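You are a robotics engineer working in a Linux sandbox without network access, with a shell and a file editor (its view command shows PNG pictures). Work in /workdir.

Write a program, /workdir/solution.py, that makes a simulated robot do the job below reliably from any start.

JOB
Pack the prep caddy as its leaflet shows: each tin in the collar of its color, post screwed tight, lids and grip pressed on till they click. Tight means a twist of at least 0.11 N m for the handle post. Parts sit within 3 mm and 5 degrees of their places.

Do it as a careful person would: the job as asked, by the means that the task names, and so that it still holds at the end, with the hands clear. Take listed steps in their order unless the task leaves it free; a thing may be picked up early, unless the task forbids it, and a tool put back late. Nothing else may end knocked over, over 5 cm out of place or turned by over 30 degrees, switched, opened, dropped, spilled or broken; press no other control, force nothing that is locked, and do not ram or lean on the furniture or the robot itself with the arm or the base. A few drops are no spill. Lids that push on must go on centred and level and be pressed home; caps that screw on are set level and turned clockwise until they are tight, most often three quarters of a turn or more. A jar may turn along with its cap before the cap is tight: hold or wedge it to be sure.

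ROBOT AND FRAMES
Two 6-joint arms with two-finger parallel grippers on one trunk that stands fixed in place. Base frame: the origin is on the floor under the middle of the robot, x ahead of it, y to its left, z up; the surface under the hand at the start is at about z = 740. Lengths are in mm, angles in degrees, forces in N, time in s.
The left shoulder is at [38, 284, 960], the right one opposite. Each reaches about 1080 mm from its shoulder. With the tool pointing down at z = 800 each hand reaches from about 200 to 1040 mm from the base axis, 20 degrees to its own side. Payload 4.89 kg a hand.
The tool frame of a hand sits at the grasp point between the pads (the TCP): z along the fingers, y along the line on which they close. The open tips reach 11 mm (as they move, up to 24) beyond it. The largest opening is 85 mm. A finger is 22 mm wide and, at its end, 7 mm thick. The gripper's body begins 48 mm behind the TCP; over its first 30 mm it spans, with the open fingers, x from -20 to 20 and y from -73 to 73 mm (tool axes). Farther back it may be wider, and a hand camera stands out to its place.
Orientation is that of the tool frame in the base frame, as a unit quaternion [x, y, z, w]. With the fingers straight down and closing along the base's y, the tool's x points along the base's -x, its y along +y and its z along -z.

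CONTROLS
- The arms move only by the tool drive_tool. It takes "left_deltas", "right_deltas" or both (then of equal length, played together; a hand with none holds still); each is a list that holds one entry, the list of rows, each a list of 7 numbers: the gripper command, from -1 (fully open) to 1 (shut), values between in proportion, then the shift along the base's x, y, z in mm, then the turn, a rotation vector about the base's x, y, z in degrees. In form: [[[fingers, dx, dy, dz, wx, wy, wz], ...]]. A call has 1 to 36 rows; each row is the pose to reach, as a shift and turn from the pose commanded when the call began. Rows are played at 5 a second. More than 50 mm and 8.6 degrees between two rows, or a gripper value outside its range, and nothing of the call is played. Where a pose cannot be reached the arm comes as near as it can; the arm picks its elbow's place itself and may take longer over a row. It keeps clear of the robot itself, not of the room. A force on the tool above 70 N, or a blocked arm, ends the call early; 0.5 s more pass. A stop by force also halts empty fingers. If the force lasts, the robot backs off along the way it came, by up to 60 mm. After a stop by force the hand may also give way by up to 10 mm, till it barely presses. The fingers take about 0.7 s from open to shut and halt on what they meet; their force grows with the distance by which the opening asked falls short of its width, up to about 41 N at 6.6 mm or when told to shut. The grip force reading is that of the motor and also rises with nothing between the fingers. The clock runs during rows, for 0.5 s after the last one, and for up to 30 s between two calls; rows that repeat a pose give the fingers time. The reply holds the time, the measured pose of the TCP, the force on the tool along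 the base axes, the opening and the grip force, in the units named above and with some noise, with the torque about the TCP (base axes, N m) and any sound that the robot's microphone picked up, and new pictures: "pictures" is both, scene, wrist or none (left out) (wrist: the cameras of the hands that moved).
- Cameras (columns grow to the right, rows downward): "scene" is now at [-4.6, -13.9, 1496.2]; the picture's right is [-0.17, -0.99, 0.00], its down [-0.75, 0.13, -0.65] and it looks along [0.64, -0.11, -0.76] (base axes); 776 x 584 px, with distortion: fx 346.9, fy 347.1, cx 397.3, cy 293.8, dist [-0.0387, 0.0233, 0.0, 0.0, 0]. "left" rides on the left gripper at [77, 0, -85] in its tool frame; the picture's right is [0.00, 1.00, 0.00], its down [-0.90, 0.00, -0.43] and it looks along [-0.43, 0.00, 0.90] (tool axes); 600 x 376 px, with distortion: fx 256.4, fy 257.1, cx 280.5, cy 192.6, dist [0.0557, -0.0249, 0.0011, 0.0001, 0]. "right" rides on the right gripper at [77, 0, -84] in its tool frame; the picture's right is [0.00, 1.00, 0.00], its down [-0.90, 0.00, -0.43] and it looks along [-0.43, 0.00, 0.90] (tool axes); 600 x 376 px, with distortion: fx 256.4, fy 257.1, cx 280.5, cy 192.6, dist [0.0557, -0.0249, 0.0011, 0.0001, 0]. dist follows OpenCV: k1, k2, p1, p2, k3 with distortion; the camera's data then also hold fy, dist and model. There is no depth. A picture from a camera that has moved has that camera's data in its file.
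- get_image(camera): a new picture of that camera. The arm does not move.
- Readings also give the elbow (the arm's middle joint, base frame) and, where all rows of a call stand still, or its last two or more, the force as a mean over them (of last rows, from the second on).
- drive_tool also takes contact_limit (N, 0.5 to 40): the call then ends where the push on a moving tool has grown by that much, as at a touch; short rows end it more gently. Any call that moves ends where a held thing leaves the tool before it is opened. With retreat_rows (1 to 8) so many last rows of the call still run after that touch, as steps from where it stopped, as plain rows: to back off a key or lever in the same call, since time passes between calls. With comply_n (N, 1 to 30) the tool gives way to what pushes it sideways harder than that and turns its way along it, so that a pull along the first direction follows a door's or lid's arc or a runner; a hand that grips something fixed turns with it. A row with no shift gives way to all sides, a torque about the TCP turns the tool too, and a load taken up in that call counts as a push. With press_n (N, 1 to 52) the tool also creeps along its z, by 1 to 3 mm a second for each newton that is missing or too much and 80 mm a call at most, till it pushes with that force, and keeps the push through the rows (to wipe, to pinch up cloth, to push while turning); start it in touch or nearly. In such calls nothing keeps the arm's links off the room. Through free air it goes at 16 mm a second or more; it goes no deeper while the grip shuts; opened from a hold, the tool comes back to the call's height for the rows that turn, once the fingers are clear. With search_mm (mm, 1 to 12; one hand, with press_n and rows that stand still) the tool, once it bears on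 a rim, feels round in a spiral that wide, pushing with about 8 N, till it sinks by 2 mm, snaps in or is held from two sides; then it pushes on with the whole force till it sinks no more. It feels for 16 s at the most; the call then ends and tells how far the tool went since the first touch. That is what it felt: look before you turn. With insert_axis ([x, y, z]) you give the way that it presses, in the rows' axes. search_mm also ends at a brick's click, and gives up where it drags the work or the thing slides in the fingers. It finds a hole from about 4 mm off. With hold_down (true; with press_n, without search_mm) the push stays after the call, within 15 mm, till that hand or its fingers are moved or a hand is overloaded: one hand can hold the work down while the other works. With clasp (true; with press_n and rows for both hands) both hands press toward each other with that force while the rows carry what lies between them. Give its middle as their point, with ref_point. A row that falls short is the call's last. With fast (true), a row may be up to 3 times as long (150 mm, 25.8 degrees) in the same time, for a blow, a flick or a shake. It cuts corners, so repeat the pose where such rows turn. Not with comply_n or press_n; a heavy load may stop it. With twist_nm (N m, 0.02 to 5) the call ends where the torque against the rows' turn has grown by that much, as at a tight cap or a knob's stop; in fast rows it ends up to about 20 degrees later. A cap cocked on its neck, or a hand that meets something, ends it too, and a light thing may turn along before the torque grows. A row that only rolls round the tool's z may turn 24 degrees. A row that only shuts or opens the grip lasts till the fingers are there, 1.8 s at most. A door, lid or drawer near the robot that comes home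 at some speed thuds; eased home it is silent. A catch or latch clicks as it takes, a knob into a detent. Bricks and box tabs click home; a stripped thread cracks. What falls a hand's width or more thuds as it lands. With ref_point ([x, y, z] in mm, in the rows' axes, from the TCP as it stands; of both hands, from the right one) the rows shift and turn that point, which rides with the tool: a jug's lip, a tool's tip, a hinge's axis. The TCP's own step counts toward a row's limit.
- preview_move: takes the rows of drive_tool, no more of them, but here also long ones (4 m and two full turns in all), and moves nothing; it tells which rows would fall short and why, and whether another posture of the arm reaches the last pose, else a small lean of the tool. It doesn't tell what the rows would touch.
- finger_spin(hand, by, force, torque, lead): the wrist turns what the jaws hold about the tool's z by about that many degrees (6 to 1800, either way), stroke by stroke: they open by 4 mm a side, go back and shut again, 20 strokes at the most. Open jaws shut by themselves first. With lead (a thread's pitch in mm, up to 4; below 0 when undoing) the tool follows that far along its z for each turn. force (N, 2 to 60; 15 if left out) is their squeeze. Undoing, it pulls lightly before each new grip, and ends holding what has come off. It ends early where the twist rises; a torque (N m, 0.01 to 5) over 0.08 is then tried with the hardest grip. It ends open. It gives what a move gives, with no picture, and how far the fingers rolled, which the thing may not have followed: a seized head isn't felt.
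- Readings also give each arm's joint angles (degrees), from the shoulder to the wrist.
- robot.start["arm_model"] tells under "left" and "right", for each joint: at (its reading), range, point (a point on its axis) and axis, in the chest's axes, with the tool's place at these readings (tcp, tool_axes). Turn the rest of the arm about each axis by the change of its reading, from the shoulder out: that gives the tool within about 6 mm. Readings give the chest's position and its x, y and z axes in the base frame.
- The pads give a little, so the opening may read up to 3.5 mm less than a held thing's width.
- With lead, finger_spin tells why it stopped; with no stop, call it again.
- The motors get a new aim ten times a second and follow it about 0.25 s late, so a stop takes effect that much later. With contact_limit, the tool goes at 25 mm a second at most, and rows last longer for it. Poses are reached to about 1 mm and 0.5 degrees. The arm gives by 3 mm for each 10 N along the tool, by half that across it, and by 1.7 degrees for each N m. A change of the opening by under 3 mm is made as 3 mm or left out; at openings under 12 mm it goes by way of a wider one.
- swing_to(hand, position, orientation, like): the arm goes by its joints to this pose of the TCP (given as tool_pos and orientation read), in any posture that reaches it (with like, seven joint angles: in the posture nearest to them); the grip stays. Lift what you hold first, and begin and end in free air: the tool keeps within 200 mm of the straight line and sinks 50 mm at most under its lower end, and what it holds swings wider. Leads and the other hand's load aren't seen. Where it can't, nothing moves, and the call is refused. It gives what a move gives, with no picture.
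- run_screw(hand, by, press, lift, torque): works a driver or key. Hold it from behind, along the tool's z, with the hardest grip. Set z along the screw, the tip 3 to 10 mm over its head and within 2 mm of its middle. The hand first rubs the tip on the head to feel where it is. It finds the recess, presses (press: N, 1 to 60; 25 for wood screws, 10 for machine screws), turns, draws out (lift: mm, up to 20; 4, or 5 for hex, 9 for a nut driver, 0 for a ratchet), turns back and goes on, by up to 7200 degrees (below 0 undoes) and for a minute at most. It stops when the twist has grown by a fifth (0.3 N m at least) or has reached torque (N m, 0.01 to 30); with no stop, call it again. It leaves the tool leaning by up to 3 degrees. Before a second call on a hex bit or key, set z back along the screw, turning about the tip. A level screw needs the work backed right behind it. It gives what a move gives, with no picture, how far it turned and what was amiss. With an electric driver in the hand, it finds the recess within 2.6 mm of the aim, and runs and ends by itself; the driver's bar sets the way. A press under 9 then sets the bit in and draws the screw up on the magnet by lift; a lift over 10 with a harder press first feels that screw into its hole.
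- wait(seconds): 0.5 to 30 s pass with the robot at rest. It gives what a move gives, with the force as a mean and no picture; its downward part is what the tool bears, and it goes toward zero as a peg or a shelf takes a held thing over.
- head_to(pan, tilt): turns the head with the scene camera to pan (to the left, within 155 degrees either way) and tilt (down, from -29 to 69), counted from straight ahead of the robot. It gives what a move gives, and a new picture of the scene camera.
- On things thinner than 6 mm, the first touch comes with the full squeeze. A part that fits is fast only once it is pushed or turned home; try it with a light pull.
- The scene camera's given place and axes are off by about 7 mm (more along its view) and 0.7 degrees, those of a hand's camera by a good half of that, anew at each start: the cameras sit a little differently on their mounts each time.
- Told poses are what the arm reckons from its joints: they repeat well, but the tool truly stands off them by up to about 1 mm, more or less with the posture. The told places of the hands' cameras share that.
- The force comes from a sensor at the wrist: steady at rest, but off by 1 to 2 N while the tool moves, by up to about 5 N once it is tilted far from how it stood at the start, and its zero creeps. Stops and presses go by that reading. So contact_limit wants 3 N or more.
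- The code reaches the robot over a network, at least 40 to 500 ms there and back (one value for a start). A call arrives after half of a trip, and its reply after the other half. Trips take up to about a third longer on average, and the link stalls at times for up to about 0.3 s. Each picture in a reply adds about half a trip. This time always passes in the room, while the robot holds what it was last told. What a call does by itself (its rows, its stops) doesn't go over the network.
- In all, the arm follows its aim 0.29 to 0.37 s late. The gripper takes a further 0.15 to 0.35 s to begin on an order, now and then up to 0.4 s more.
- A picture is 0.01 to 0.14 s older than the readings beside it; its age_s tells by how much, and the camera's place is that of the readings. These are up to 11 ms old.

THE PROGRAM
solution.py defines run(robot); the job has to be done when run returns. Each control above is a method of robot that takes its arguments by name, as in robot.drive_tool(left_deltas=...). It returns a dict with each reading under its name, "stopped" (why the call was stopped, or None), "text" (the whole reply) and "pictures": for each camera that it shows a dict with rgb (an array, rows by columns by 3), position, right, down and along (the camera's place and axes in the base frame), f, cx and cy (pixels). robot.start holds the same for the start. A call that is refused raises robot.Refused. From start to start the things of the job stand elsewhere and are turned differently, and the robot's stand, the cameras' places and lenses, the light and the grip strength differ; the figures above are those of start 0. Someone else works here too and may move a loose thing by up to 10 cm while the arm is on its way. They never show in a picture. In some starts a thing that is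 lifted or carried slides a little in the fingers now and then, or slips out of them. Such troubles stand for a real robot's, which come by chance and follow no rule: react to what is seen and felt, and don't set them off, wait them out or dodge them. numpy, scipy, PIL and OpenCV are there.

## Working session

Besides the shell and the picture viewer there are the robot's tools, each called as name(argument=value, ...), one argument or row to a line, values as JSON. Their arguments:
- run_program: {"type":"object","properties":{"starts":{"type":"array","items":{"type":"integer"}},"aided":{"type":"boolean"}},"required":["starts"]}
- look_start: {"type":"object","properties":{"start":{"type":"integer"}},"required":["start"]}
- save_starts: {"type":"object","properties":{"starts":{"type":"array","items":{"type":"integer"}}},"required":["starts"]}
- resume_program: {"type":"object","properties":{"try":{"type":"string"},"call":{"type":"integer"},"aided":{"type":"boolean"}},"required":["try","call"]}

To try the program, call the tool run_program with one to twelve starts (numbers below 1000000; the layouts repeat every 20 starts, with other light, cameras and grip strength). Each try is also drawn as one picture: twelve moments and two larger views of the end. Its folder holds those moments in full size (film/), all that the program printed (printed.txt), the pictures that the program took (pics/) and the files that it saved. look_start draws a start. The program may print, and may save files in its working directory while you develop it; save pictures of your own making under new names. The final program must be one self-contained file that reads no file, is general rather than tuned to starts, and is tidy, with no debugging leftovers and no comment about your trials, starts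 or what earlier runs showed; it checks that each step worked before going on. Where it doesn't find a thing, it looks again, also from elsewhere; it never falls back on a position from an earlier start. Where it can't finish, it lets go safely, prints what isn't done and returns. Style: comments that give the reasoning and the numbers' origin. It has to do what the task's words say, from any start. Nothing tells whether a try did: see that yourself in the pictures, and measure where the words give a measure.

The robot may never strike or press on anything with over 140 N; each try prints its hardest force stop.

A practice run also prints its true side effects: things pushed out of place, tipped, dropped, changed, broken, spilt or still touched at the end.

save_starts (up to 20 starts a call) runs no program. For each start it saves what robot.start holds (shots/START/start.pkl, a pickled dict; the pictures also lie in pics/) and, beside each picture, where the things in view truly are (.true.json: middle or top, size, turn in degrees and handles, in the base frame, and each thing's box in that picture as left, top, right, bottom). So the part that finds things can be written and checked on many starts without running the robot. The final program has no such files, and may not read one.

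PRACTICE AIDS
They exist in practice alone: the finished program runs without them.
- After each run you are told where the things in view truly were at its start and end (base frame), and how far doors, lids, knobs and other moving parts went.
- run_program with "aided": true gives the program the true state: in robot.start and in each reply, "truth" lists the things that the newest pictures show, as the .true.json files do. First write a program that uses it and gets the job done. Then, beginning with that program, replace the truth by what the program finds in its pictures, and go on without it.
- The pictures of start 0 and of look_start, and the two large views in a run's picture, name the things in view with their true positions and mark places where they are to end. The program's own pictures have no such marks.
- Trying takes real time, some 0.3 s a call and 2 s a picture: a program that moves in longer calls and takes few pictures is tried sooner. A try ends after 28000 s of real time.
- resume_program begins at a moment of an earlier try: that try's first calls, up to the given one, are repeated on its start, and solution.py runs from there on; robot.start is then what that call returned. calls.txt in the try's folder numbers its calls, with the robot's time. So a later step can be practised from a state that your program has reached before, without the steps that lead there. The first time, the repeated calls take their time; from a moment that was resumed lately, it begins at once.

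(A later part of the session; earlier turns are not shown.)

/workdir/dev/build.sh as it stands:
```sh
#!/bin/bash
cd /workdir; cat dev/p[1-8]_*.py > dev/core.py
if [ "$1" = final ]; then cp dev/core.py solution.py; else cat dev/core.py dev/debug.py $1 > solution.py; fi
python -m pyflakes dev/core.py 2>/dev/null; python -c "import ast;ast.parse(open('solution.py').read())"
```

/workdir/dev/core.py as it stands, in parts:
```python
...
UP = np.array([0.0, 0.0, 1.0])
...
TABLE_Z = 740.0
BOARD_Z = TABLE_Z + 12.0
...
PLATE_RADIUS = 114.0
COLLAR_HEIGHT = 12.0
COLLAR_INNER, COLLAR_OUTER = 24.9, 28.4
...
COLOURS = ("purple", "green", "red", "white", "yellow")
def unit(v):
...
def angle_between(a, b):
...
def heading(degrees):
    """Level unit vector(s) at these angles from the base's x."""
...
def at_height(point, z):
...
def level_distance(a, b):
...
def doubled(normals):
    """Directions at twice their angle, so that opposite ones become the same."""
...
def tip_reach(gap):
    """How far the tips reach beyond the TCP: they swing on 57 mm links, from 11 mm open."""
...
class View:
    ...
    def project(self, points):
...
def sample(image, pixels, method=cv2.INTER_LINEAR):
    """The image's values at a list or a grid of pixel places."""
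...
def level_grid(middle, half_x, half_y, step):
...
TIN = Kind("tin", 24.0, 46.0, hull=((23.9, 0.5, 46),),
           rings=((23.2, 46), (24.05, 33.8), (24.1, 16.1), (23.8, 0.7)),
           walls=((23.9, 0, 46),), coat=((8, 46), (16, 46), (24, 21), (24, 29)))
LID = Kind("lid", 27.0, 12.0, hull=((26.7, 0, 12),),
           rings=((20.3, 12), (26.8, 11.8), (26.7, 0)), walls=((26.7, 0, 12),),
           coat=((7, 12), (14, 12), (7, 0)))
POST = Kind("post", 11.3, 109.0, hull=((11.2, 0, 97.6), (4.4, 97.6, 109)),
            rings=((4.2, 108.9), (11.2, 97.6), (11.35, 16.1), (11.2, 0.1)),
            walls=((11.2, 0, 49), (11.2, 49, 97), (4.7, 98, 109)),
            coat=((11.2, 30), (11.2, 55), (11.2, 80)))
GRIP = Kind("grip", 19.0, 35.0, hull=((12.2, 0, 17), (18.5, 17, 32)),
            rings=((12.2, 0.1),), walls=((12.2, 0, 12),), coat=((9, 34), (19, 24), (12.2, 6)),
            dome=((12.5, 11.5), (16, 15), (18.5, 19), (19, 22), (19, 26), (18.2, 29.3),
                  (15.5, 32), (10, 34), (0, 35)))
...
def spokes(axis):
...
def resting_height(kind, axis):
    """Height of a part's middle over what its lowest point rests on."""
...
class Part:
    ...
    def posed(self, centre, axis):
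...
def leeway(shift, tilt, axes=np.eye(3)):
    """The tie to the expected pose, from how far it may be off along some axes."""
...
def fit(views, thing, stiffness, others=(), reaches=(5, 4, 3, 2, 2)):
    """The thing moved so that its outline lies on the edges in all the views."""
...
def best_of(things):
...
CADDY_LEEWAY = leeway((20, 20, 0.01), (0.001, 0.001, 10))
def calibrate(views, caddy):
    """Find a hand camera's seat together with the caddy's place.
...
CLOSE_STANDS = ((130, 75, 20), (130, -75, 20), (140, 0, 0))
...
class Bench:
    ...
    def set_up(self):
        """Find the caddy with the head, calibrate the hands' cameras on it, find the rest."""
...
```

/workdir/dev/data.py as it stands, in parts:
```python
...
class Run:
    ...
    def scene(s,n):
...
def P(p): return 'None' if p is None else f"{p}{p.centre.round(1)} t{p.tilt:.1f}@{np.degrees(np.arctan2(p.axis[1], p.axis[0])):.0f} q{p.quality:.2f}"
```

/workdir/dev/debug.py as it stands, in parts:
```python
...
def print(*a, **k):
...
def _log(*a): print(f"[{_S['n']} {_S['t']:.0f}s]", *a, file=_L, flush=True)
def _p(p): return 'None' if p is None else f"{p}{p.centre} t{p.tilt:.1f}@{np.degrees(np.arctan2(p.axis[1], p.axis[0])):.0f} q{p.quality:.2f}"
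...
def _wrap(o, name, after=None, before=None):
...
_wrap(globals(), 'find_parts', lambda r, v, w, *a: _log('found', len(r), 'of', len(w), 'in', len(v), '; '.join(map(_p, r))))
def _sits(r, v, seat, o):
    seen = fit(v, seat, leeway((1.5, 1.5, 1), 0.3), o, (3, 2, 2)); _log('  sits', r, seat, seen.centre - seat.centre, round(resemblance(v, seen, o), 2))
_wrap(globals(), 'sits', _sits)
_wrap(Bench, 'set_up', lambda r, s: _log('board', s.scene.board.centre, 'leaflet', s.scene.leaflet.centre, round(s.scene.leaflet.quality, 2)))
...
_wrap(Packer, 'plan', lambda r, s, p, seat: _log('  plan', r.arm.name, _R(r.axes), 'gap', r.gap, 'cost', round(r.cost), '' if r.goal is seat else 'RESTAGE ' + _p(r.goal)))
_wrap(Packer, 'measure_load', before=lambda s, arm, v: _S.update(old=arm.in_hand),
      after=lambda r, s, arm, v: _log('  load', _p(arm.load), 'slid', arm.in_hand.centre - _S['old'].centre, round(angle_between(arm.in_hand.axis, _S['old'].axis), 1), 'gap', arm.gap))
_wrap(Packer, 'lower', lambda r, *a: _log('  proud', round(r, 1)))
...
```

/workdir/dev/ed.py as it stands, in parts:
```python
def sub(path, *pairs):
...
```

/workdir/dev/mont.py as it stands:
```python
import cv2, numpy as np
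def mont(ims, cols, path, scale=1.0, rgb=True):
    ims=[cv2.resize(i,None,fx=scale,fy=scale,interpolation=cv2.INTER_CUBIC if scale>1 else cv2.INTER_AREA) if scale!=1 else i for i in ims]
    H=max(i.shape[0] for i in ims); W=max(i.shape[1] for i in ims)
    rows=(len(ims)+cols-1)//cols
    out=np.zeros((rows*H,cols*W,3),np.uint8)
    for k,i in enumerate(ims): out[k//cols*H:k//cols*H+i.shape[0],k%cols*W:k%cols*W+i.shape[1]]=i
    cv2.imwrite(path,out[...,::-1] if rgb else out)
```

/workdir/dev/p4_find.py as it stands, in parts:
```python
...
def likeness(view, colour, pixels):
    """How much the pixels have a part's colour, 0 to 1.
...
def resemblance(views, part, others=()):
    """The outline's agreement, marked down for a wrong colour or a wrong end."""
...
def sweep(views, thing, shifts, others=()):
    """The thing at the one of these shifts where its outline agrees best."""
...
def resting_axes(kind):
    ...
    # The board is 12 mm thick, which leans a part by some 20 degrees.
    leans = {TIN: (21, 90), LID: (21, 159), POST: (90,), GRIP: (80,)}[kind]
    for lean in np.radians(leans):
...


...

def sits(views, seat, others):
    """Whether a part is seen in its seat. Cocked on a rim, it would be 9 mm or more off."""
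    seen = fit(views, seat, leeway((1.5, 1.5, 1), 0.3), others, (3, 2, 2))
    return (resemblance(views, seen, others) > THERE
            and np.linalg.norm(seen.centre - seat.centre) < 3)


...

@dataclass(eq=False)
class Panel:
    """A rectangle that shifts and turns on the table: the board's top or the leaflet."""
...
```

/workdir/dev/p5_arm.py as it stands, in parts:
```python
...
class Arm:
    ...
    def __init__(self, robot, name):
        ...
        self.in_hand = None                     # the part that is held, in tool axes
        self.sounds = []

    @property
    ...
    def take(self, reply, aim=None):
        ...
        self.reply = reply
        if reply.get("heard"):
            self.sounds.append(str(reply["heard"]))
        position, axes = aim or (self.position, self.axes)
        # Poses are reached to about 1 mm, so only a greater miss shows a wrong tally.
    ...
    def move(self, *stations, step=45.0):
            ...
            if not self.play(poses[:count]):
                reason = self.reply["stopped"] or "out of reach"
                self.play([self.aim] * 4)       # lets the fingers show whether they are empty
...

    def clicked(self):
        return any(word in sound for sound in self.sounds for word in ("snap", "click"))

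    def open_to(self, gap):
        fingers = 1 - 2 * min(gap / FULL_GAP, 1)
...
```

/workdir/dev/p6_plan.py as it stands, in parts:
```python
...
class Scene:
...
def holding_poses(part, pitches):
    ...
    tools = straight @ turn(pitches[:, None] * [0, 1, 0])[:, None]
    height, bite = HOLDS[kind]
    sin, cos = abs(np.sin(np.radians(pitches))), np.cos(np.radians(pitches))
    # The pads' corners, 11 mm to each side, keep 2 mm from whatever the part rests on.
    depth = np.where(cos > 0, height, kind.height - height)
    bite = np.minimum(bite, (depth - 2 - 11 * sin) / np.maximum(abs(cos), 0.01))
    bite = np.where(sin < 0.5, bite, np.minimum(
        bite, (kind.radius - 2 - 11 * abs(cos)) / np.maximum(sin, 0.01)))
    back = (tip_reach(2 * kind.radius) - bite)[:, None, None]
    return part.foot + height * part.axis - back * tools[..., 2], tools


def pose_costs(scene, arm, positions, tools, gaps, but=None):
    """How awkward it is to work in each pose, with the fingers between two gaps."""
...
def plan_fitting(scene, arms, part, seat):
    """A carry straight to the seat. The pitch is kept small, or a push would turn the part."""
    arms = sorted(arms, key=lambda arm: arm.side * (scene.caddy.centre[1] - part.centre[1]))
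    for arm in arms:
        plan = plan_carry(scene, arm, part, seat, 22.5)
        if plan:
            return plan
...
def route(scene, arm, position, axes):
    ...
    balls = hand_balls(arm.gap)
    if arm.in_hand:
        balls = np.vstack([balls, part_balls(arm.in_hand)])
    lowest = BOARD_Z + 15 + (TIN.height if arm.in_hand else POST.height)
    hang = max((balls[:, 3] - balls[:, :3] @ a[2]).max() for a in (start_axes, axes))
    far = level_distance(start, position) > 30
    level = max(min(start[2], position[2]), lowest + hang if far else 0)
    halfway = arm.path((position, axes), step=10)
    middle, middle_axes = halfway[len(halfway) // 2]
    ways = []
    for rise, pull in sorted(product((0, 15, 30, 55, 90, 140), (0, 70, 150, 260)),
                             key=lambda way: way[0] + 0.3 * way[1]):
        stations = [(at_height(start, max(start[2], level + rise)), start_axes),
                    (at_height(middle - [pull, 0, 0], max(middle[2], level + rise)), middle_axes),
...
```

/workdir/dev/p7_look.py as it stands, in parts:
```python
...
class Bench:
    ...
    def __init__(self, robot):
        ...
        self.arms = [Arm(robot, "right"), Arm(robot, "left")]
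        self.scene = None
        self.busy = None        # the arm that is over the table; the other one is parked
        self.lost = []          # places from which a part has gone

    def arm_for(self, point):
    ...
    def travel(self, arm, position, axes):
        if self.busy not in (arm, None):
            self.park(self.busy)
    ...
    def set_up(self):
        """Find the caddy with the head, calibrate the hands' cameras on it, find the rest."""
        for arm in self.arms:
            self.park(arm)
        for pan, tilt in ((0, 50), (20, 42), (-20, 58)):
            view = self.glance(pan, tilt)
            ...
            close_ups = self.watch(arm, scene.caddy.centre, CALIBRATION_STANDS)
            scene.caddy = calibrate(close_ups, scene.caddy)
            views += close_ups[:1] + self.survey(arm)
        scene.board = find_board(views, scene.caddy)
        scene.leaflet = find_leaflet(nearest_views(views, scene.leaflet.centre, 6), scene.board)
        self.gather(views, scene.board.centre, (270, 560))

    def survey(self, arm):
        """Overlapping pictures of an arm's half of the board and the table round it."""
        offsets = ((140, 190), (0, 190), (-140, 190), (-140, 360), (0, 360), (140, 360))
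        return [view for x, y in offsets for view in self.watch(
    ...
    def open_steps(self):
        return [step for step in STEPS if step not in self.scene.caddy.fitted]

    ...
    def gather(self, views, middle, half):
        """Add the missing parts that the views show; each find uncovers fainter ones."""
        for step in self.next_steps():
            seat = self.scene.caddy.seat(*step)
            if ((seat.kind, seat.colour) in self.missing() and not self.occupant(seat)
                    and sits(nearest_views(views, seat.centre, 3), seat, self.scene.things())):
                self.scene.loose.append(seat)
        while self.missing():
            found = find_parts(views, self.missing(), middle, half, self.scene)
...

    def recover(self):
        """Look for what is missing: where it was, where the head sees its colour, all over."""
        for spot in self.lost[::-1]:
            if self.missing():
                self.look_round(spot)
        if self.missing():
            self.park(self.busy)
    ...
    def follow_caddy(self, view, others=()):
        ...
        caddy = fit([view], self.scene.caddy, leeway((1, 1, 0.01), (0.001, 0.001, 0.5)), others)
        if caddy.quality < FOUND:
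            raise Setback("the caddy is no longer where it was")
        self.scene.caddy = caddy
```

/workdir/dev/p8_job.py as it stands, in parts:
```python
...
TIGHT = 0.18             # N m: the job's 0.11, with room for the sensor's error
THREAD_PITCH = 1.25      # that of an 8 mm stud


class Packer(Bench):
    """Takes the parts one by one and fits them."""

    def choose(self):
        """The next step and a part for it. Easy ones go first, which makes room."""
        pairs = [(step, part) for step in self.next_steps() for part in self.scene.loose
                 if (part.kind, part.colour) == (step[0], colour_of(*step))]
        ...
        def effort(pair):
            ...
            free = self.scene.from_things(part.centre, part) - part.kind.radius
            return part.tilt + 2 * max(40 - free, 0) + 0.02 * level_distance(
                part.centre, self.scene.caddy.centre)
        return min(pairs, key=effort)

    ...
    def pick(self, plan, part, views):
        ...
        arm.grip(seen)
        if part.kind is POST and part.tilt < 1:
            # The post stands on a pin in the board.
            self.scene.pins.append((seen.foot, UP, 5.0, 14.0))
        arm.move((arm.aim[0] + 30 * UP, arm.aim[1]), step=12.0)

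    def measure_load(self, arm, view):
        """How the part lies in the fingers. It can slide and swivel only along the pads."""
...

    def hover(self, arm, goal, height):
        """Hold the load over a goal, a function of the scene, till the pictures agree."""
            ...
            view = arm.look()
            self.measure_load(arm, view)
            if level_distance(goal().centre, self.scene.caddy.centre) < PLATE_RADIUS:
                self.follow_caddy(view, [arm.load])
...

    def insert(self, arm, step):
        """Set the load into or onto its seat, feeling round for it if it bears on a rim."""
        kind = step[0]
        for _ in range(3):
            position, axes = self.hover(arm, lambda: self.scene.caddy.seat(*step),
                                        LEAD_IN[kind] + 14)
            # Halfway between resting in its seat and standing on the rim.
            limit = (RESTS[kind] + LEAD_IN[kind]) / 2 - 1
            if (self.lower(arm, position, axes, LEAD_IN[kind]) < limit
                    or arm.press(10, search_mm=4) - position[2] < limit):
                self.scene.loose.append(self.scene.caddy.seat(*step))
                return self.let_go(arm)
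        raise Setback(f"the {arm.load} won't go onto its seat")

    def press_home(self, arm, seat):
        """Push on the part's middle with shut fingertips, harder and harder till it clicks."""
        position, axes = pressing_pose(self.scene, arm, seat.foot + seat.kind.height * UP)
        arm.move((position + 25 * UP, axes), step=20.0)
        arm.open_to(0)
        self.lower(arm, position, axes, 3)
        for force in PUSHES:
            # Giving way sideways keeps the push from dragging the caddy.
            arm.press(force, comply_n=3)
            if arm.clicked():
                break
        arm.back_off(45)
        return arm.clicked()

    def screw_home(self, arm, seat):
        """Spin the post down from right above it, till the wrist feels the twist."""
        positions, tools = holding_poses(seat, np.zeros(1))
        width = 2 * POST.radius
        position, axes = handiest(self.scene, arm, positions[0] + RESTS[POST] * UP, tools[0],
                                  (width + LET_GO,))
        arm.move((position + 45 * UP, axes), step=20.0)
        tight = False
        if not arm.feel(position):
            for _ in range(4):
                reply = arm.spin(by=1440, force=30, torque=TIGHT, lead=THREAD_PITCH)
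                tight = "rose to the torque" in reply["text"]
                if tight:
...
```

```bash
cd /workdir && cat > /tmp/e.py <<'E'
import sys; sys.path.insert(0,'dev')
from ed import sub
sub('dev/p4_find.py','''def sits(views, seat, others):
    """Whether a part is seen in its seat. Cocked on a rim, it would be 9 mm or more off."""
    seen = fit(views, seat, leeway((1.5, 1.5, 1), 0.3), others, (3, 2, 2))
    return (resemblance(views, seen, others) > THERE
            and np.linalg.norm(seen.centre - seat.centre) < 3)
''','''def seated(views, seat, others):
    """How surely a part is seen in its seat. Cocked on a rim, it would be 9 mm or more off."""
    seen = fit(views, seat, leeway((1.5, 1.5, 1), 0.3), others, (3, 2, 2))
    return resemblance(views, seen, others) * (np.linalg.norm(seen.centre - seat.centre) < 3)
''',
'''@dataclass(eq=False)
class Panel:''','''def find_moved_caddy(views, caddy):
    """The caddy within 120 mm of where it was. Its outline repeats five times; its colours don't."""
    shifts = level_grid([0, 0, 0], 120, 120, 3).reshape(-1, 3)
    caddy = best_of(sweep(views, replace(caddy, yaw=caddy.yaw + yaw), shifts)
                    for yaw in range(-36, 36, 4))
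    rim = COLLAR_HEIGHT * UP + (COLLAR_INNER + COLLAR_OUTER) / 2 * spokes(UP)
    caddy = max((replace(caddy, yaw=caddy.yaw + 72 * fifths) for fifths in range(5)),
                key=lambda guess: sum(likeness(view, c, view.project(guess.collar(c) + rim)).mean()
                                      for view, c in product(views, COLOURS)))
    return fit(views, caddy, CADDY_LEEWAY)


@dataclass(eq=False)
class Panel:''',
'LID: (21, 159)','LID: (21, 55, 90, 125, 159)')
sub('dev/p5_arm.py','''        self.sounds = []
''','''        self.clicked = False                    # whether a click has been heard
''','''        if reply.get("heard"):
            self.sounds.append(str(reply["heard"]))
''','''        self.clicked |= any(sound in str(reply.get("heard")) for sound in ("snap", "click"))
''','''    def clicked(self):
        return any(word in sound for sound in self.sounds for word in ("snap", "click"))

''','',
'reason = self.reply["stopped"] or "out of reach"','reason = self.reply["stopped"] or "the tool fell short"')
sub('dev/p6_plan.py','''    height, bite = HOLDS[kind]
    sin, cos = abs(np.sin(np.radians(pitches))), np.cos(np.radians(pitches))
    # The pads' corners, 11 mm to each side, keep 2 mm from whatever the part rests on.
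    depth = np.where(cos > 0, height, kind.height - height)
    bite = np.minimum(bite, (depth - 2 - 11 * sin) / np.maximum(abs(cos), 0.01))
    bite = np.where(sin < 0.5, bite, np.minimum(
        bite, (kind.radius - 2 - 11 * abs(cos)) / np.maximum(sin, 0.01)))
    back = (tip_reach(2 * kind.radius) - bite)[:, None, None]
    return part.foot + height * part.axis - back * tools[..., 2], tools
''','''    height, bite = HOLDS[kind]
    sin, cos = abs(np.sin(np.radians(pitches))), np.cos(np.radians(pitches))
    # A lid is so low that leaning pads get at its rim only with their lower corners.
    aside = np.clip(12 * np.sin(np.radians(2 * pitches)), -7, 7) * (kind is LID)
    # The pads' corners, 11 mm to each side, keep 2 mm from whatever the part rests on.
    depth = np.where(cos > 0, height, kind.height - height)
    bite = np.minimum(bite, (depth - 2 - (11 - abs(aside)) * sin) / np.maximum(abs(cos), 0.01))
    bite = np.where(sin < 0.5, bite, np.minimum(
        bite, (kind.radius - 2 - 11 * abs(cos)) / np.maximum(sin, 0.01)))
    offset = np.c_[aside, 0 * aside, bite - tip_reach(2 * kind.radius)]
    return part.foot + height * part.axis + np.einsum("pyij,pj->pyi", tools, offset), tools
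''',
'''    """A carry straight to the seat. The pitch is kept small, or a push would turn the part."""
    arms = sorted(arms, key=lambda arm: arm.side * (scene.caddy.centre[1] - part.centre[1]))
    for arm in arms:
        plan = plan_carry(scene, arm, part, seat, 22.5)
''','''    """A carry straight to the seat; an upright hand is preferred, as it sees best."""
    arms = sorted(arms, key=lambda arm: arm.side * (scene.caddy.centre[1] - part.centre[1]))
    for most_pitch, arm in product((22.5, 52.5), arms):
        plan = plan_carry(scene, arm, part, seat, most_pitch)
''',
'''    if arm.in_hand:
        balls = np.vstack([balls, part_balls(arm.in_hand)])
    lowest = BOARD_Z + 15 + (TIN.height if arm.in_hand else POST.height)
    hang = max((balls[:, 3] - balls[:, :3] @ a[2]).max() for a in (start_axes, axes))
    far = level_distance(start, position) > 30
''','''    far = level_distance(start, position) > 30
    if arm.in_hand:
        # On a long way there is room for the load to slide down in the fingers.
        balls = np.vstack([balls, *(part_balls(arm.in_hand) + [0, 0, slide, 0]
                                    for slide in (0, 12 * far))])
    lowest = BOARD_Z + (TIN.height + 5 if arm.in_hand else POST.height + 15)
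    hang = max((balls[:, 3] - balls[:, :3] @ a[2]).max() for a in (start_axes, axes))
''')
sub('dev/p7_look.py','''        self.scene = None
        self.busy = None        # the arm that is over the table; the other one is parked
''','''        self.scene = None
        self.ready = False      # whether the cameras are calibrated and the table surveyed
        self.busy = self.arms[0]        # the arm that is over the table; the other is parked
''','if self.busy not in (arm, None):','if self.busy is not arm:',
'''        for arm in self.arms:
            self.park(arm)
''','''        for arm in sorted(self.arms, key=lambda arm: arm is not self.busy):
            self.park(arm)
''',
'''            scene.caddy = calibrate(close_ups, scene.caddy)
''','''            if len(close_ups) < 4:
                raise Setback("a hand can't get over the caddy")
            scene.caddy = calibrate(close_ups, scene.caddy)
            # With the seat right, the collars' outlines agree by 0.8 in every view.
            if scene.caddy.quality < 0.55:
                raise Setback("the pictures of the caddy don't agree")
''','''        self.gather(views, scene.board.centre, (270, 560))
''','''        self.gather(views, scene.board.centre, (270, 560))
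        # The post comes standing on a pin, which stays in the board.
        scene.pins = [(part.foot, UP, 5.0, 14.0) for part in scene.loose if part.kind is POST]
        self.ready = True
''','''        for step in self.next_steps():
            seat = self.scene.caddy.seat(*step)
            if ((seat.kind, seat.colour) in self.missing() and not self.occupant(seat)
                    and sits(nearest_views(views, seat.centre, 3), seat, self.scene.things())):
                self.scene.loose.append(seat)
''','','''    def recover(self):
        """Look for what is missing: where it was, where the head sees its colour, all over."""
        for spot in self.lost[::-1]:
            if self.missing():
                self.look_round(spot)
''','''    def look_into(self, seat):
        """Pictures of a seat from right above it."""
        top = seat.foot + seat.kind.height * UP
        return self.watch(self.busy, top, [(50, 0, 0)]) or self.watch(
            self.arm_for(top), top, [(50, 0, 0)])

    def recover(self):
        """Look for what is missing: where it was, in its seat, where the head sees it, all over."""
        spots = self.lost[::-1]
        for i, spot in enumerate(spots):
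            if self.missing() and all(level_distance(spot, s) > 40 for s in spots[:i]):
                self.look_round(spot)
        for step in self.next_steps():
            seat = self.scene.caddy.seat(*step)
            # The pale beans in an open tin pass for a lid's window by up to 0.35.
            least = 0.41 if seat.kind is LID else THERE
            if ((seat.kind, seat.colour) in self.missing() and not self.occupant(seat)
                    and seated(self.look_into(seat), seat, self.scene.things()) > least):
                self.scene.loose.append(seat)
''','''        if caddy.quality < FOUND:
            raise Setback("the caddy is no longer where it was")
        self.scene.caddy = caddy
''','''        if caddy.quality > FOUND:
            self.scene.caddy = caddy
            return
        caddy = find_moved_caddy(self.watch(self.busy, caddy.centre, WIDE_STANDS) or [view], caddy)
        if caddy.quality > FOUND:
            self.scene.caddy = caddy
        raise Setback("the caddy isn't seen where it was")
''')
s=open('dev/p8_job.py').read()
i=s.index('    def measure_load'); j=s.index('    def hover')
s=s[:i]+s[j:]
i=s.index('    def insert')
s=s[:i]+'''    def insert(self, arm, step):
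        """Set the load into or onto its seat, feeling round for it if it bears on a rim."""
        kind = step[0]
        arm.clicked = False
        for _ in range(2):
            position, axes = self.hover(arm, lambda: self.scene.caddy.seat(*step),
                                        LEAD_IN[kind] + 14)
            # Halfway between resting in its seat and standing on the rim.
            limit = (RESTS[kind] + LEAD_IN[kind]) / 2 - 1
            if (self.lower(arm, position, axes, LEAD_IN[kind]) < limit
                    or arm.press(10, search_mm=4) - position[2] < limit or arm.clicked):
                self.scene.loose.append(self.scene.caddy.seat(*step))
                return self.let_go(arm)
        raise Setback(f"the {arm.load} won't go onto its seat")

    def press_home(self, arm, seat):
        """Push on the part's middle with shut fingertips, harder and harder till it clicks.

        A light fit may have clicked as the part was set on. So one that stays
        silent under the hardest push is home too, if it is as low as its seat.
        """
        position, axes = pressing_pose(self.scene, arm, seat.foot + seat.kind.height * UP)
        arm.move((position + 25 * UP, axes), step=20.0)
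        arm.open_to(0)
        arm.clicked = False
        # With no lid on it, a tin's filling is met 3.5 mm lower; the bare peg, 24 mm.
        if self.lower(arm, position, axes, 3) < -2.3:
            raise Setback(f"there is no {seat} under the fingertips")
        for force in PUSHES:
            # Giving way sideways keeps the push from dragging the caddy.
            proud = arm.press(force, comply_n=3) - position[2]
            if arm.clicked:
                break
        arm.back_off(45)
        return arm.clicked or proud < RESTS[seat.kind] / 2

    def screw_home(self, arm, seat):
        """Spin the post down from right above it, till the wrist feels the twist."""
        positions, tools = holding_poses(seat, np.zeros(1))
        gap = 2 * POST.radius + LET_GO
        position, axes = handiest(self.scene, arm, positions[0] + RESTS[POST] * UP, tools[0], (gap,))
        arm.move((position + 55 * UP, axes), step=20.0)
        arm.open_to(gap)
        tight = False
        if not arm.feel(position):
            for _ in range(4):
                reply = arm.spin(by=1440, force=30, torque=TIGHT, lead=THREAD_PITCH)
                tight = "rose to the torque" in reply["text"]
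                if tight:
                    break
        self.let_go(arm)
        return tight

    def finish(self, step):
        """Make a part fast on its seat; the step counts only if it is then seen there."""
        seat = self.scene.caddy.seat(*step)
        # A hand that leans, or is elsewhere, first finds a free way to above the part.
        if level_distance(self.busy.position, seat.centre) > 25:
            self.look_into(seat)
        arm = self.busy
        self.scene.loose.remove(self.occupant(seat))
        fasten = {LID: self.press_home, POST: self.screw_home, GRIP: self.press_home}
        if seat.kind in fasten and not fasten[seat.kind](arm, seat):
            raise Setback(f"the {seat} didn't go home")
        view = arm.look()
        self.follow_caddy(view, [seat])
        if seated([view], self.scene.caddy.seat(*step), self.scene.things()) < THERE:
            raise Setback(f"the {seat} doesn't sit in its place")
        self.scene.caddy.fitted += (step,)

    def advance(self):
        """Make fast what is on its seat, or else carry a part there or nearer to it."""
        if self.lost:
            self.recover()
        for step in self.next_steps():
            if self.occupant(self.scene.caddy.seat(*step)):
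                return self.finish(step)
        step, part = self.choose()
        part, views = self.inspect(part)
        seat = self.scene.caddy.seat(*step)
        plan = self.plan(part, seat)
        self.pick(plan, part, views)
        if plan.goal is seat:
            return self.insert(plan.arm, step)
        return self.set_down(plan.arm, plan.goal)

    def free_hand(self):
        """After a setback: put down what is still held, and get the fingers clear."""
        arm = self.busy
        self.lost.append(arm.position)
        load = arm.load
        if not load:
            return self.let_go(arm)
        for axis, spot in product((UP, -UP, unit(at_height(load.axis, 0))),
                                  self.scene.free_spots(load)):
            goal = load.posed(spot + resting_height(load.kind, axis) * UP, axis)
            try:
                placing_pose(self.scene, arm, goal)
            except Setback:
                continue
            return self.set_down(arm, goal)
        return self.leave()

    def leave(self):
        """The last resort: lower a load onto whatever is under it, and let go."""
        arm = self.busy
        if arm.in_hand:
            arm.feel(arm.position - (arm.load.floor - TABLE_Z) * UP)
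        self.let_go(arm)

    def attempt(self, action):
        try:
            action()
        except (Setback, self.robot.Refused) as setback:
            print(f"Setback: {setback}.")
            return False
        return True

    def pack(self):
        """Work on for as long as parts get fitted, then take the hands away."""
        turns, smooth = 0, True
        while self.open_steps() and turns < PATIENCE:
            to_do = len(self.open_steps())
            smooth = self.attempt(self.set_up if not self.ready else
                                  self.advance if smooth else self.free_hand)
            turns = 0 if len(self.open_steps()) < to_do else turns + 1
        if not smooth and not self.attempt(self.free_hand):
            self.attempt(self.leave)
        self.attempt(lambda: self.park(self.busy))


def run(robot):
    packer = Packer(robot)
    packer.pack()
    for kind, collar in packer.open_steps():
        print(f"Not done: the {kind.name}" + (f" of the {collar} collar." if collar else "."))
    if not packer.open_steps():
        print("The caddy is packed.")
'''
open('dev/p8_job.py','w').write(s)
sub('dev/p8_job.py','            self.measure_load(arm, view)\n','            arm.load = held_pose(view, arm.load)\n',
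'''        if part.kind is POST and part.tilt < 1:
            # The post stands on a pin in the board.
            self.scene.pins.append((seen.foot, UP, 5.0, 14.0))
''','','''THREAD_PITCH = 1.25      # that of an 8 mm stud
''','''THREAD_PITCH = 1.25      # that of an 8 mm stud
# Turns of work for one part. It takes two if all goes well, two more to turn it
# over, and two for each setback.
PATIENCE = 26
''','''Easy ones go first, which makes room."""''','''

        What has fallen on the caddy goes first, as it is in the way; then the
        easy ones, which makes room for the others.
        """''',
'''            return part.tilt + 2 * max(40 - free, 0) + 0.02 * level_distance(
                part.centre, self.scene.caddy.centre)
''','''            way = level_distance(part.centre, self.scene.caddy.centre)
            return way > PLATE_RADIUS, part.tilt + 2 * max(40 - free, 0) + 0.02 * way
''')
sub('dev/p8_job.py','a part for it. \n','a part for it.\n')
sub('dev/p7_look.py','if step not in self.scene.caddy.fitted]','if not self.scene or step not in self.scene.caddy.fitted]')
sub('dev/debug.py','''def _sits(r, v, seat, o):
    seen = fit(v, seat, leeway((1.5, 1.5, 1), 0.3), o, (3, 2, 2)); _log('  sits', r, seat, seen.centre - seat.centre, round(resemblance(v, seen, o), 2))
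_wrap(globals(), 'sits', _sits)''',"_wrap(globals(), 'seated', lambda r, v, seat, o: _log('  seated', seat, round(r, 2)))",
'''_wrap(Packer, 'measure_load', before=lambda s, arm, v: _S.update(old=arm.in_hand),
      after=lambda r, s, arm, v: _log('  load', _p(arm.load), 'slid', arm.in_hand.centre - _S['old'].centre, round(angle_between(arm.in_hand.axis, _S['old'].axis), 1), 'gap', arm.gap))''',
"_wrap(globals(), 'held_pose', lambda r, v, o: _log('  load', _p(r), 'slid', (r.centre - o.centre) @ v.tool[1], round(angle_between(r.axis, o.axis), 1), 'gap', v.tool[2]))")
E
python /tmp/e.py; dev/build.sh
cat > /tmp/a.py <<'E'
import sys; sys.path.insert(0,'dev')
from data import *
# lid holds: lowest pad corner and covered part of the axis
for ax in (UP,-UP):
  lid=Part(LID,'glass',np.array([0,0,6.]),ax)
  for p in np.array([0,7.5,15,-22.5,37.5,45,-45,52.5])+(0 if ax[2]>0 else 180):
    pos,T=holding_poses(lid,np.array([p])); pos,T=pos[0,0],T[0,0]; tip=tip_reach(54)
    c=[pos+T@[x,0,tip] for x in (-11,11)]
    h=np.arange(0,12.1,.5); q=(h[:,None]*UP-pos)@T; ok=(abs(q[:,0])<=11)&(q[:,2]<=tip)
    print(p,min(x[2] for x in c).round(1),h[ok][[0,-1]] if ok.any() else None,end='; ')
print()
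for d in ('009_start40','010_start50','010_start47'):
  r=Run(d); N=[n for n,v in r.V.items() if 'look_round' in v['where']]
  for k in range(0,len(N),3):
    sc=r.scene(N[k]); V=[r.view(n) for n in N[k:k+3]]
    if level_distance(V[-1].tool[0],sc.caddy.centre)>130: continue
    t=time.time(); c=find_moved_caddy(V,sc.caddy.nudged(np.array([70,-60,0,0,0,100])))
    print(d,N[k],len(sc.caddy.fitted),c.centre-sc.caddy.centre,round((c.yaw-sc.caddy.yaw+180)%360-180,1),round(c.quality,2),round(time.time()-t,1))
E
python /tmp/a.py
```

```text
0.0 2.0 [ 2. 12.]; 7.5 2.0 [ 3. 12.]; 15.0 2.0 [ 3. 12.]; -22.5 2.0 [ 3. 12.]; 37.5 2.0 [ 2.5 12. ]; 45.0 2.0 [ 2.5 12. ]; -45.0 2.0 [ 2.5 12. ]; 52.5 2.0 [ 3. 12.]; 180.0 2.0 [ 2. 12.]; 187.5 2.0 [ 3.5 12. ]; 195.0 2.0 [ 3.5 12. ]; 157.5 2.0 [ 3.5 12. ]; 217.5 2.0 [ 5. 12.]; 225.0 2.0 [ 6. 12.]; 135.0 2.0 [ 6. 12.]; 232.5 2.0 [ 7.5 12. ]; 
010_start50 234 7 [-0.41  0.79 -0.  ] 0.1 0.7 17.8
010_start50 253 7 [-0.25  0.75 -0.  ] 0.1 0.69 15.6
010_start50 272 7 [ 0.01  0.59 -0.  ] 0.0 0.69 16.2
010_start50 291 7 [ 0.11  0.68 -0.  ] -0.0 0.69 15.7
```

```bash
cd /workdir
cat > dev/xflip.py <<'E'

def _flip(s, part):
    arm = s.arm_for(part.centre)
    part, views = s.inspect(part)
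    best = None
    for spot in s.scene.free_spots(part):
        for a in heading(np.array([0., 60, 300, 180])):
            g = part.posed(spot + resting_height(part.kind, a) * UP, a)
            p1 = plan_carry(s.scene, arm, part, g, 180)
            g2 = part.posed(spot + resting_height(part.kind, UP) * UP, -UP)
            if p1 and plan_carry(s.scene.after(part, g), arm, g, g2, 180): best = p1; break
        if best: break
    s.pick(p1, part, views); s.set_down(arm, g)
    _log('ON EDGE'); views = s.watch(arm, g.centre, CLOSE_STANDS)
    seen = fit(views, g, leeway((6, 6, 1), 5), (), (8, 6, 4, 3, 2)); seen.quality = 1; g = s.update(g, seen)
    s.pick(plan_carry(s.scene, arm, g, g2, 180), g, views); s.set_down(arm, g2)
    _log('FLIPPED'); s.watch(arm, g2.centre, CLOSE_STANDS); s.watch(arm, g2.centre + [30, 40, 0], WIDE_STANDS)
def _pack(s):
    s.set_up()
    for kind in (LID, TIN):
        part = min((p for p in s.scene.loose if p.kind is kind), key=lambda p: p.centre[0])
        if not s.attempt(lambda: _flip(s, part)): s.attempt(s.leave)
        s.lost = []
    s.park(s.busy)
Packer.pack = _pack
E
dev/build.sh dev/xflip.py
```

```text
(no output)
```

run_program(
  starts=[40,43,46],
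  aided=true,
)

```text
start 40: the program ran to its end; ended at 303 s after 119 calls; force stops 0; side effects: none; picture: runs/011_start40/film.png
truly, at the start (base frame, mm): tin of diced onion middle [542.0, 223.0, 775.0], turned 20.0 degrees; tin of diced poblano middle [649.0, 117.0, 775.0], turned 137.0 degrees; tin of diced chile middle [623.0, 195.0, 775.0], turned -90.0 degrees; tin of white beans middle [756.0, 285.0, 775.0], turned -37.0 degrees; tin of minced garlic middle [553.0, 125.0, 775.0], turned -90.0 degrees; window lid middle [468.0, -233.0, 754.0], turned 174.0 degrees; window lid middle [474.0, -369.0, 755.0], turned -16.0 degrees; window lid middle [623.0, -280.0, 758.0], turned -90.0 degrees; window lid middle [558.0, -428.0, 754.0], turned 82.0 degrees; window lid middle [671.0, -365.0, 758.0], turned -34.0 degrees; handle post middle [708.0, -205.0, 806.0], turned -90.0 degrees; ball grip middle [713.0, -270.0, 769.0], turned -90.0 degrees; prep caddy middle [623.0, -45.0, 767.0], turned -90.0 degrees; bamboo prep board middle [623.0, -45.0, 752.0], turned -90.0 degrees; caddy leaflet middle [883.0, -30.0, 873.0], turned -90.0 degrees
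truly, at the end (base frame, mm): tin of diced onion middle [423.0, 174.0, 763.0], turned 162.0 degrees; tin of diced poblano middle [649.0, 117.0, 775.0], turned 136.0 degrees; tin of diced chile middle [623.0, 195.0, 775.0], turned -90.0 degrees; tin of white beans middle [756.0, 285.0, 775.0], turned -38.0 degrees; tin of minced garlic middle [553.0, 125.0, 775.0], turned -90.0 degrees; window lid middle [413.0, -263.0, 746.0], turned 78.0 degrees; window lid middle [474.0, -369.0, 755.0], turned -16.0 degrees; window lid middle [623.0, -280.0, 758.0], turned -90.0 degrees; window lid middle [558.0, -428.0, 754.0], turned 82.0 degrees; window lid middle [671.0, -365.0, 758.0], turned -34.0 degrees; handle post middle [708.0, -205.0, 806.0], turned -90.0 degrees; ball grip middle [713.0, -270.0, 769.0], turned -90.0 degrees
Setback: it slipped out of the fingers.
Not done: the tin of the purple collar.

start 43: the program ran to its end; ended at 338 s after 128 calls; force stops 0; side effects: none; picture: runs/011_start43/film.png
truly, at the start (base frame, mm): tin of diced onion middle [576.0, 347.0, 769.0], turned -89.0 degrees; tin of diced poblano middle [690.0, 146.0, 775.0], turned -77.0 degrees; tin of diced chile middle [687.0, 344.0, 769.0], turned -24.0 degrees; tin of white beans middle [720.0, 222.0, 775.0], turned 31.0 degrees; tin of minced garlic middle [569.0, 159.0, 775.0], turned -73.0 degrees; window lid middle [521.0, -200.0, 758.0], turned -178.0 degrees; window lid middle [489.0, -377.0, 758.0], turned -92.0 degrees; window lid middle [774.0, -361.0, 754.0], turned -63.0 degrees; window lid middle [630.0, -303.0, 758.0], turned 118.0 degrees; window lid middle [692.0, -383.0, 758.0], turned -176.0 degrees; handle post middle [708.0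, -205.0, 806.0], turned -90.0 degrees; ball grip middle [653.0, -202.0, 769.0], turned 34.0 degrees; prep caddy middle [623.0, -45.0, 767.0], turned -90.0 degrees; bamboo prep board middle [623.0, -45.0, 752.0], turned -90.0 degrees; caddy leaflet middle [881.0, -88.0, 873.0], turned -91.0 degrees
truly, at the end (base frame, mm): tin of diced onion middle [576.0, 347.0, 769.0], turned -89.0 degrees; tin of diced poblano middle [690.0, 146.0, 775.0], turned -77.0 degrees; tin of diced chile middle [687.0, 344.0, 769.0], turned -24.0 degrees; tin of white beans middle [720.0, 222.0, 775.0], turned 31.0 degrees; tin of minced garlic middle [560.0, 172.0, 775.0], turned -100.0 degrees; window lid middle [521.0, -200.0, 758.0], turned -178.0 degrees; window lid middle [431.0, -319.0, 746.0], turned -40.0 degrees; window lid middle [774.0, -361.0, 754.0], turned -63.0 degrees; window lid middle [630.0, -303.0, 758.0], turned 118.0 degrees; window lid middle [692.0, -383.0, 758.0], turned -176.0 degrees; handle post middle [708.0, -205.0, 806.0], turned -90.0 degrees; ball grip middle [653.0, -202.0, 769.0], turned 34.0 degrees
Setback: the lid is no longer where it was.
Not done: the tin of the purple collar.

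start 46: the program ran to its end; ended at 428 s after 160 calls; force stops 0; side effects: none; picture: runs/011_start46/film.png
truly, at the start (base frame, mm): tin of diced onion middle [516.0, 216.0, 770.0], turned -35.0 degrees; tin of diced poblano middle [776.0, 142.0, 775.0], turned -93.0 degrees; tin of diced chile middle [673.0, 195.0, 775.0], turned -90.0 degrees; tin of white beans middle [775.0, 307.0, 775.0], turned -77.0 degrees; tin of minced garlic middle [603.0, 125.0, 775.0], turned -90.0 degrees; window lid middle [588.0, -215.0, 758.0], turned -90.0 degrees; window lid middle [527.0, -325.0, 756.0], turned 113.0 degrees; window lid middle [673.0, -280.0, 758.0], turned -90.0 degrees; window lid middle [650.0, -397.0, 758.0], turned -137.0 degrees; window lid middle [734.0, -401.0, 758.0], turned -170.0 degrees; handle post middle [758.0, -205.0, 806.0], turned -90.0 degrees; ball grip middle [735.0, -254.0, 769.0], turned -174.0 degrees; prep caddy middle [673.0, -45.0, 767.0], turned -90.0 degrees; bamboo prep board middle [673.0, -45.0, 752.0], turned -90.0 degrees; caddy leaflet middle [930.0, -28.0, 873.0], turned -89.0 degrees
truly, at the end (base frame, mm): tin of diced onion middle [479.0, 195.0, 763.0], turned 67.0 degrees; tin of diced poblano middle [776.0, 142.0, 775.0], turned -93.0 degrees; tin of diced chile middle [673.0, 195.0, 775.0], turned -90.0 degrees; tin of white beans middle [775.0, 307.0, 775.0], turned -77.0 degrees; tin of minced garlic middle [603.0, 125.0, 775.0], turned -90.0 degrees; window lid middle [588.0, -215.0, 758.0], turned -90.0 degrees; window lid middle [472.0, -306.0, 746.0], turned -117.0 degrees; window lid middle [673.0, -280.0, 758.0], turned -90.0 degrees; window lid middle [650.0, -397.0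, 758.0], turned -136.0 degrees; window lid middle [734.0, -401.0, 758.0], turned -170.0 degrees; handle post middle [758.0, -205.0, 806.0], turned -90.0 degrees; ball grip middle [735.0, -254.0, 769.0], turned -174.0 degrees
Not done: the tin of the purple collar.
```

```bash
cd /workdir && for s in 40 43 46; do grep -E "seen|load|proud|EDGE|FLIP|SETB" runs/011_start$s/log.txt | cut -c1-125 | awk '/tin/{t++} t<1 || /SETB|FLIP|EDGE/'; echo; done
cat > /tmp/a.py <<'E'
import sys,re; sys.path.insert(0,'dev')
from data import *
rows=[]
for s in (40,43,46):
    r=Run(f'011_start{s}'); L=open(r.dir+'/log.txt').read()
    for m in re.finditer(r'\[(\d+) \d+s\] (ON EDGE|FLIPPED)',L):
        N=[n for n in r.V if n>int(m.group(1))][:3]; ims=[]
        for n in N:
            v=r.view(n); g=r.scene(n).loose[-1]
            t=min((t for t in r.V[n]['truth'] if 'centre' in t),key=lambda t:np.linalg.norm(t['centre']-g.centre))
            u=v.project(np.array(t['centre'])).astype(int); ims.append(cv2.resize(np.pad(v.rgb,((50,50),(50,50),(0,0)))[u[1]:u[1]+100,u[0]:u[0]+100],None,fx=2,fy=2,interpolation=cv2.INTER_CUBIC))
        print(s,N,m.group(2),P(g),t['centre'],t.get('tilt')); rows.append(np.hstack(ims))
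rows+= [0*rows[0]]*(len(rows)%2)
cv2.imwrite('/tmp/a.png',np.vstack([np.hstack(rows[i:i+2]) for i in range(0,len(rows),2)])[...,::-1])
E
python /tmp/a.py
```

```text
[60 156s]   seen lid[ 468.2 -232.6  753. ] t17.1@180 q0.53 d [ 0.   0.1 -0.9]
[63 162s]   seen lid[ 468.  -232.6  753. ] t16.7@180 q0.62 d [-0.2  0.  -0. ]
[68 176s]   SETBACK it slipped out of the fingers ['travel', 'move', 'play', 'take']
[86 217s] ON EDGE
[106 266s] FLIPPED

[56 151s]   seen lid[ 488.5 -376.5  758. ] t0.0@-161 q0.54 d [ 0.3 -0.1  0. ]
[59 158s]   seen lid[ 488.  -376.1  758. ] t0.0@103 q0.68 d [-0.4  0.4 -0. ]
[65 174s]   load lid[ 421.1 -347.7  791.3] t91.2@60 q0.74 slid [-1.2 -0.1  0.3] 1.4 gap 54.0
[67 179s]   proud 0.3
[69 182s] ON EDGE
[75 200s]   seen lid[ 422.7 -348.7  767.7] t98.0@63 q1.00 d [ 1.8 -1.1  0.7]
[78 208s]   seen lid[ 421.9 -348.7  769.9] t97.6@63 q0.15 d [-0.8  0.   2.2]
[78 208s]   SETBACK the lid is no longer where it was ['<lambda>', '_flip', 'pick', 'update']
[96 250s] ON EDGE
[115 299s] FLIPPED

[59 161s]   seen lid[ 526.3 -324.4  755.1] t22.1@-179 q0.60 d [ 0.2  0.4 -0.2]
[62 167s]   seen lid[ 526.1 -324.4  755. ] t22.8@-180 q0.70 d [-0.2  0.  -0.1]
[68 185s]   load lid[ 471.  -305.9  791.4] t90.1@60 q0.83 slid [ 0.1 -0.1  0.3] 0.2 gap 54.3
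[70 189s]   proud -0.7
[72 192s] ON EDGE
[79 216s]   seen lid[ 475.7 -307.2  766.6] t89.6@61 q1.00 d [ 4.3 -1.5 -0.4]
[82 223s]   seen lid[ 475.7 -307.2  767. ] t90.0@60 q0.63 d [ 0.  -0.   0.4]
[88 237s]   load lid[ 470.9 -305.4  770.5] t179.9@169 q0.71 slid [-0.3 -0.1  0.4] 0.0 gap 54.3
[90 242s]   proud -0.0
[92 245s] FLIPPED
[125 339s] ON EDGE
[147 390s] FLIPPED

40 [88, 90, 92] ON EDGE purple tin[421.8 172.7 764. ] t90.0@60 q0.38 [421.0, 174.0, 763.0] 92
40 [108, 110, 112] FLIPPED purple tin[421.8 172.7 763. ] t180.0@-180 q0.38 [423.0, 174.0, 763.0] 180
43 [71, 73, 75] ON EDGE lid[ 420.9 -347.7  767. ] t90.0@60 q0.54 [431.0, -319.0, 746.0] 180
43 [98, 100, 102] ON EDGE yellow tin[560.9 172.3 776. ] t90.0@0 q0.62 [561.0, 175.0, 776.0] 90
43 [117, 119, 121] FLIPPED yellow tin[560.9 172.3 775. ] t180.0@-180 q0.62 [560.0, 172.0, 775.0] 180
46 [75, 77, 79] ON EDGE lid[ 471.5 -305.7  767. ] t90.0@60 q0.60 [476.0, -308.0, 767.0] 90
46 [94, 96, 98] FLIPPED lid[ 471.5 -305.7  746. ] t180.0@-180 q0.60 [472.0, -306.0, 746.0] 180
46 [127, 129, 131] ON EDGE purple tin[471.5 194.3 764. ] t90.0@0 q0.76 [470.0, 195.0, 764.0] 90
46 [149, 151, 153] FLIPPED purple tin[471.5 194.3 763. ] t180.0@-180 q0.76 [479.0, 195.0, 763.0] 180
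```

View /tmp/a.png

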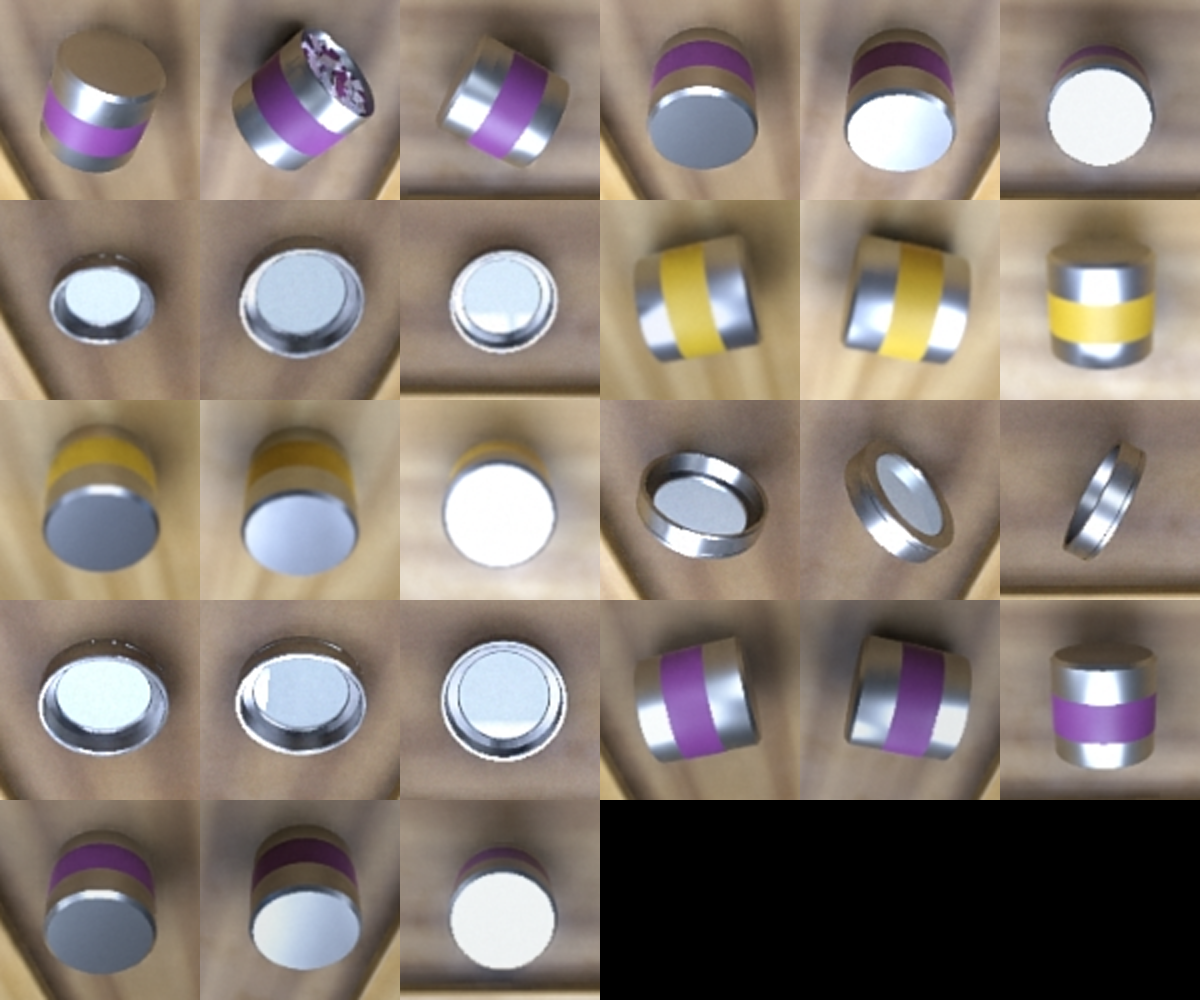

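```bash
cd /workdir && cat > /tmp/a.py <<'E'
import sys,re; sys.path.insert(0,'dev')
from data import *
r=Run('011_start46'); V=[r.view(n) for n in r.V if 93<n<110][:6]
k=replace(LID,rings=((26.7,0),(26.8,11.8)))
p=fit(V,Part(k,'glass',np.array([472,-306,746.]),-UP),leeway((3,3,0.1),0.01)); print(P(p))
for h in (0,7,8,9,10,11):
    print(h,' '.join(f"{rr}:{np.mean([ (sample(v.grain,px:=v.project(pt:=p.foot+h*p.axis+rr*spokes(p.axis)))*doubled(unit(np.roll(px,-1,0)-np.roll(px,1,0))[:,::-1]*[1,-1])).sum(1).mean() for v in V]):.2f}" for rr in ((23.5,24,24.5,25,25.5,26,26.5,27) if h==0 else (19,19.5,20,20.5,21))))
E
python /tmp/a.py; cat dev/tfind.py
```

```text
lid[ 471.2 -305.3  746. ] t180.0@9 q0.77
0 23.5:0.44 24:0.51 24.5:0.57 25:0.60 25.5:0.64 26:0.74 26.5:0.85 27:0.90
7 19:0.50 19.5:0.53 20:0.49 20.5:0.40 21:0.30
8 19:0.55 19.5:0.59 20:0.57 20.5:0.49 21:0.38
9 19:0.59 19.5:0.64 20:0.62 20.5:0.55 21:0.46
10 19:0.60 19.5:0.66 20:0.65 20.5:0.60 21:0.53
11 19:0.59 19.5:0.67 20:0.67 20.5:0.62 21:0.56
from data import *
for s,V,c in surveys():
    c=Caddy(c.centre,c.yaw); t0=time.time(); A=V['left'][6:]+V['right'][6:]+V['left'][:1]+V['right'][:1]
    board=find_board(A,c); leaf=find_leaflet(nearest_views(A,board.centre+[160,0,-12],6),board); t1=time.time()
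    T=truth(s)
    b=Bench.__new__(Bench); b.scene=Scene(c,board,leaf); b.gather(A,board.centre,(270,560)); F=b.scene.loose
    print(s,'board',board.centre[:2]-c.centre[:2],round(board.yaw,1),round(board.quality,2),'leaf',leaf.centre[:2],round(leaf.yaw,1),round(leaf.quality,2),[(t['centre'],t['yaw']) for t in T if 'leaf' in t['name']],round(t1-t0,1))
    o=[]
    for t in T:
        n=t['name'].split()[-1]
        if n not in NAMES: continue
        m=[p for p in F if (p.kind,p.colour)==NAMES[n] and level_distance(p.centre,t['centre'])<25]
        o.append(f"{n} MISS" if not m else f"{n[:3]} {np.linalg.norm(m[0].centre-t['centre']):.1f}/{m[0].tilt-t['tilt']:.0f}/{m[0].quality:.2f}"+(str(m[0].axis) if t['tilt']>45 else ''))
    print('   ',' '.join(o),round(time.time()-t1,1))
```

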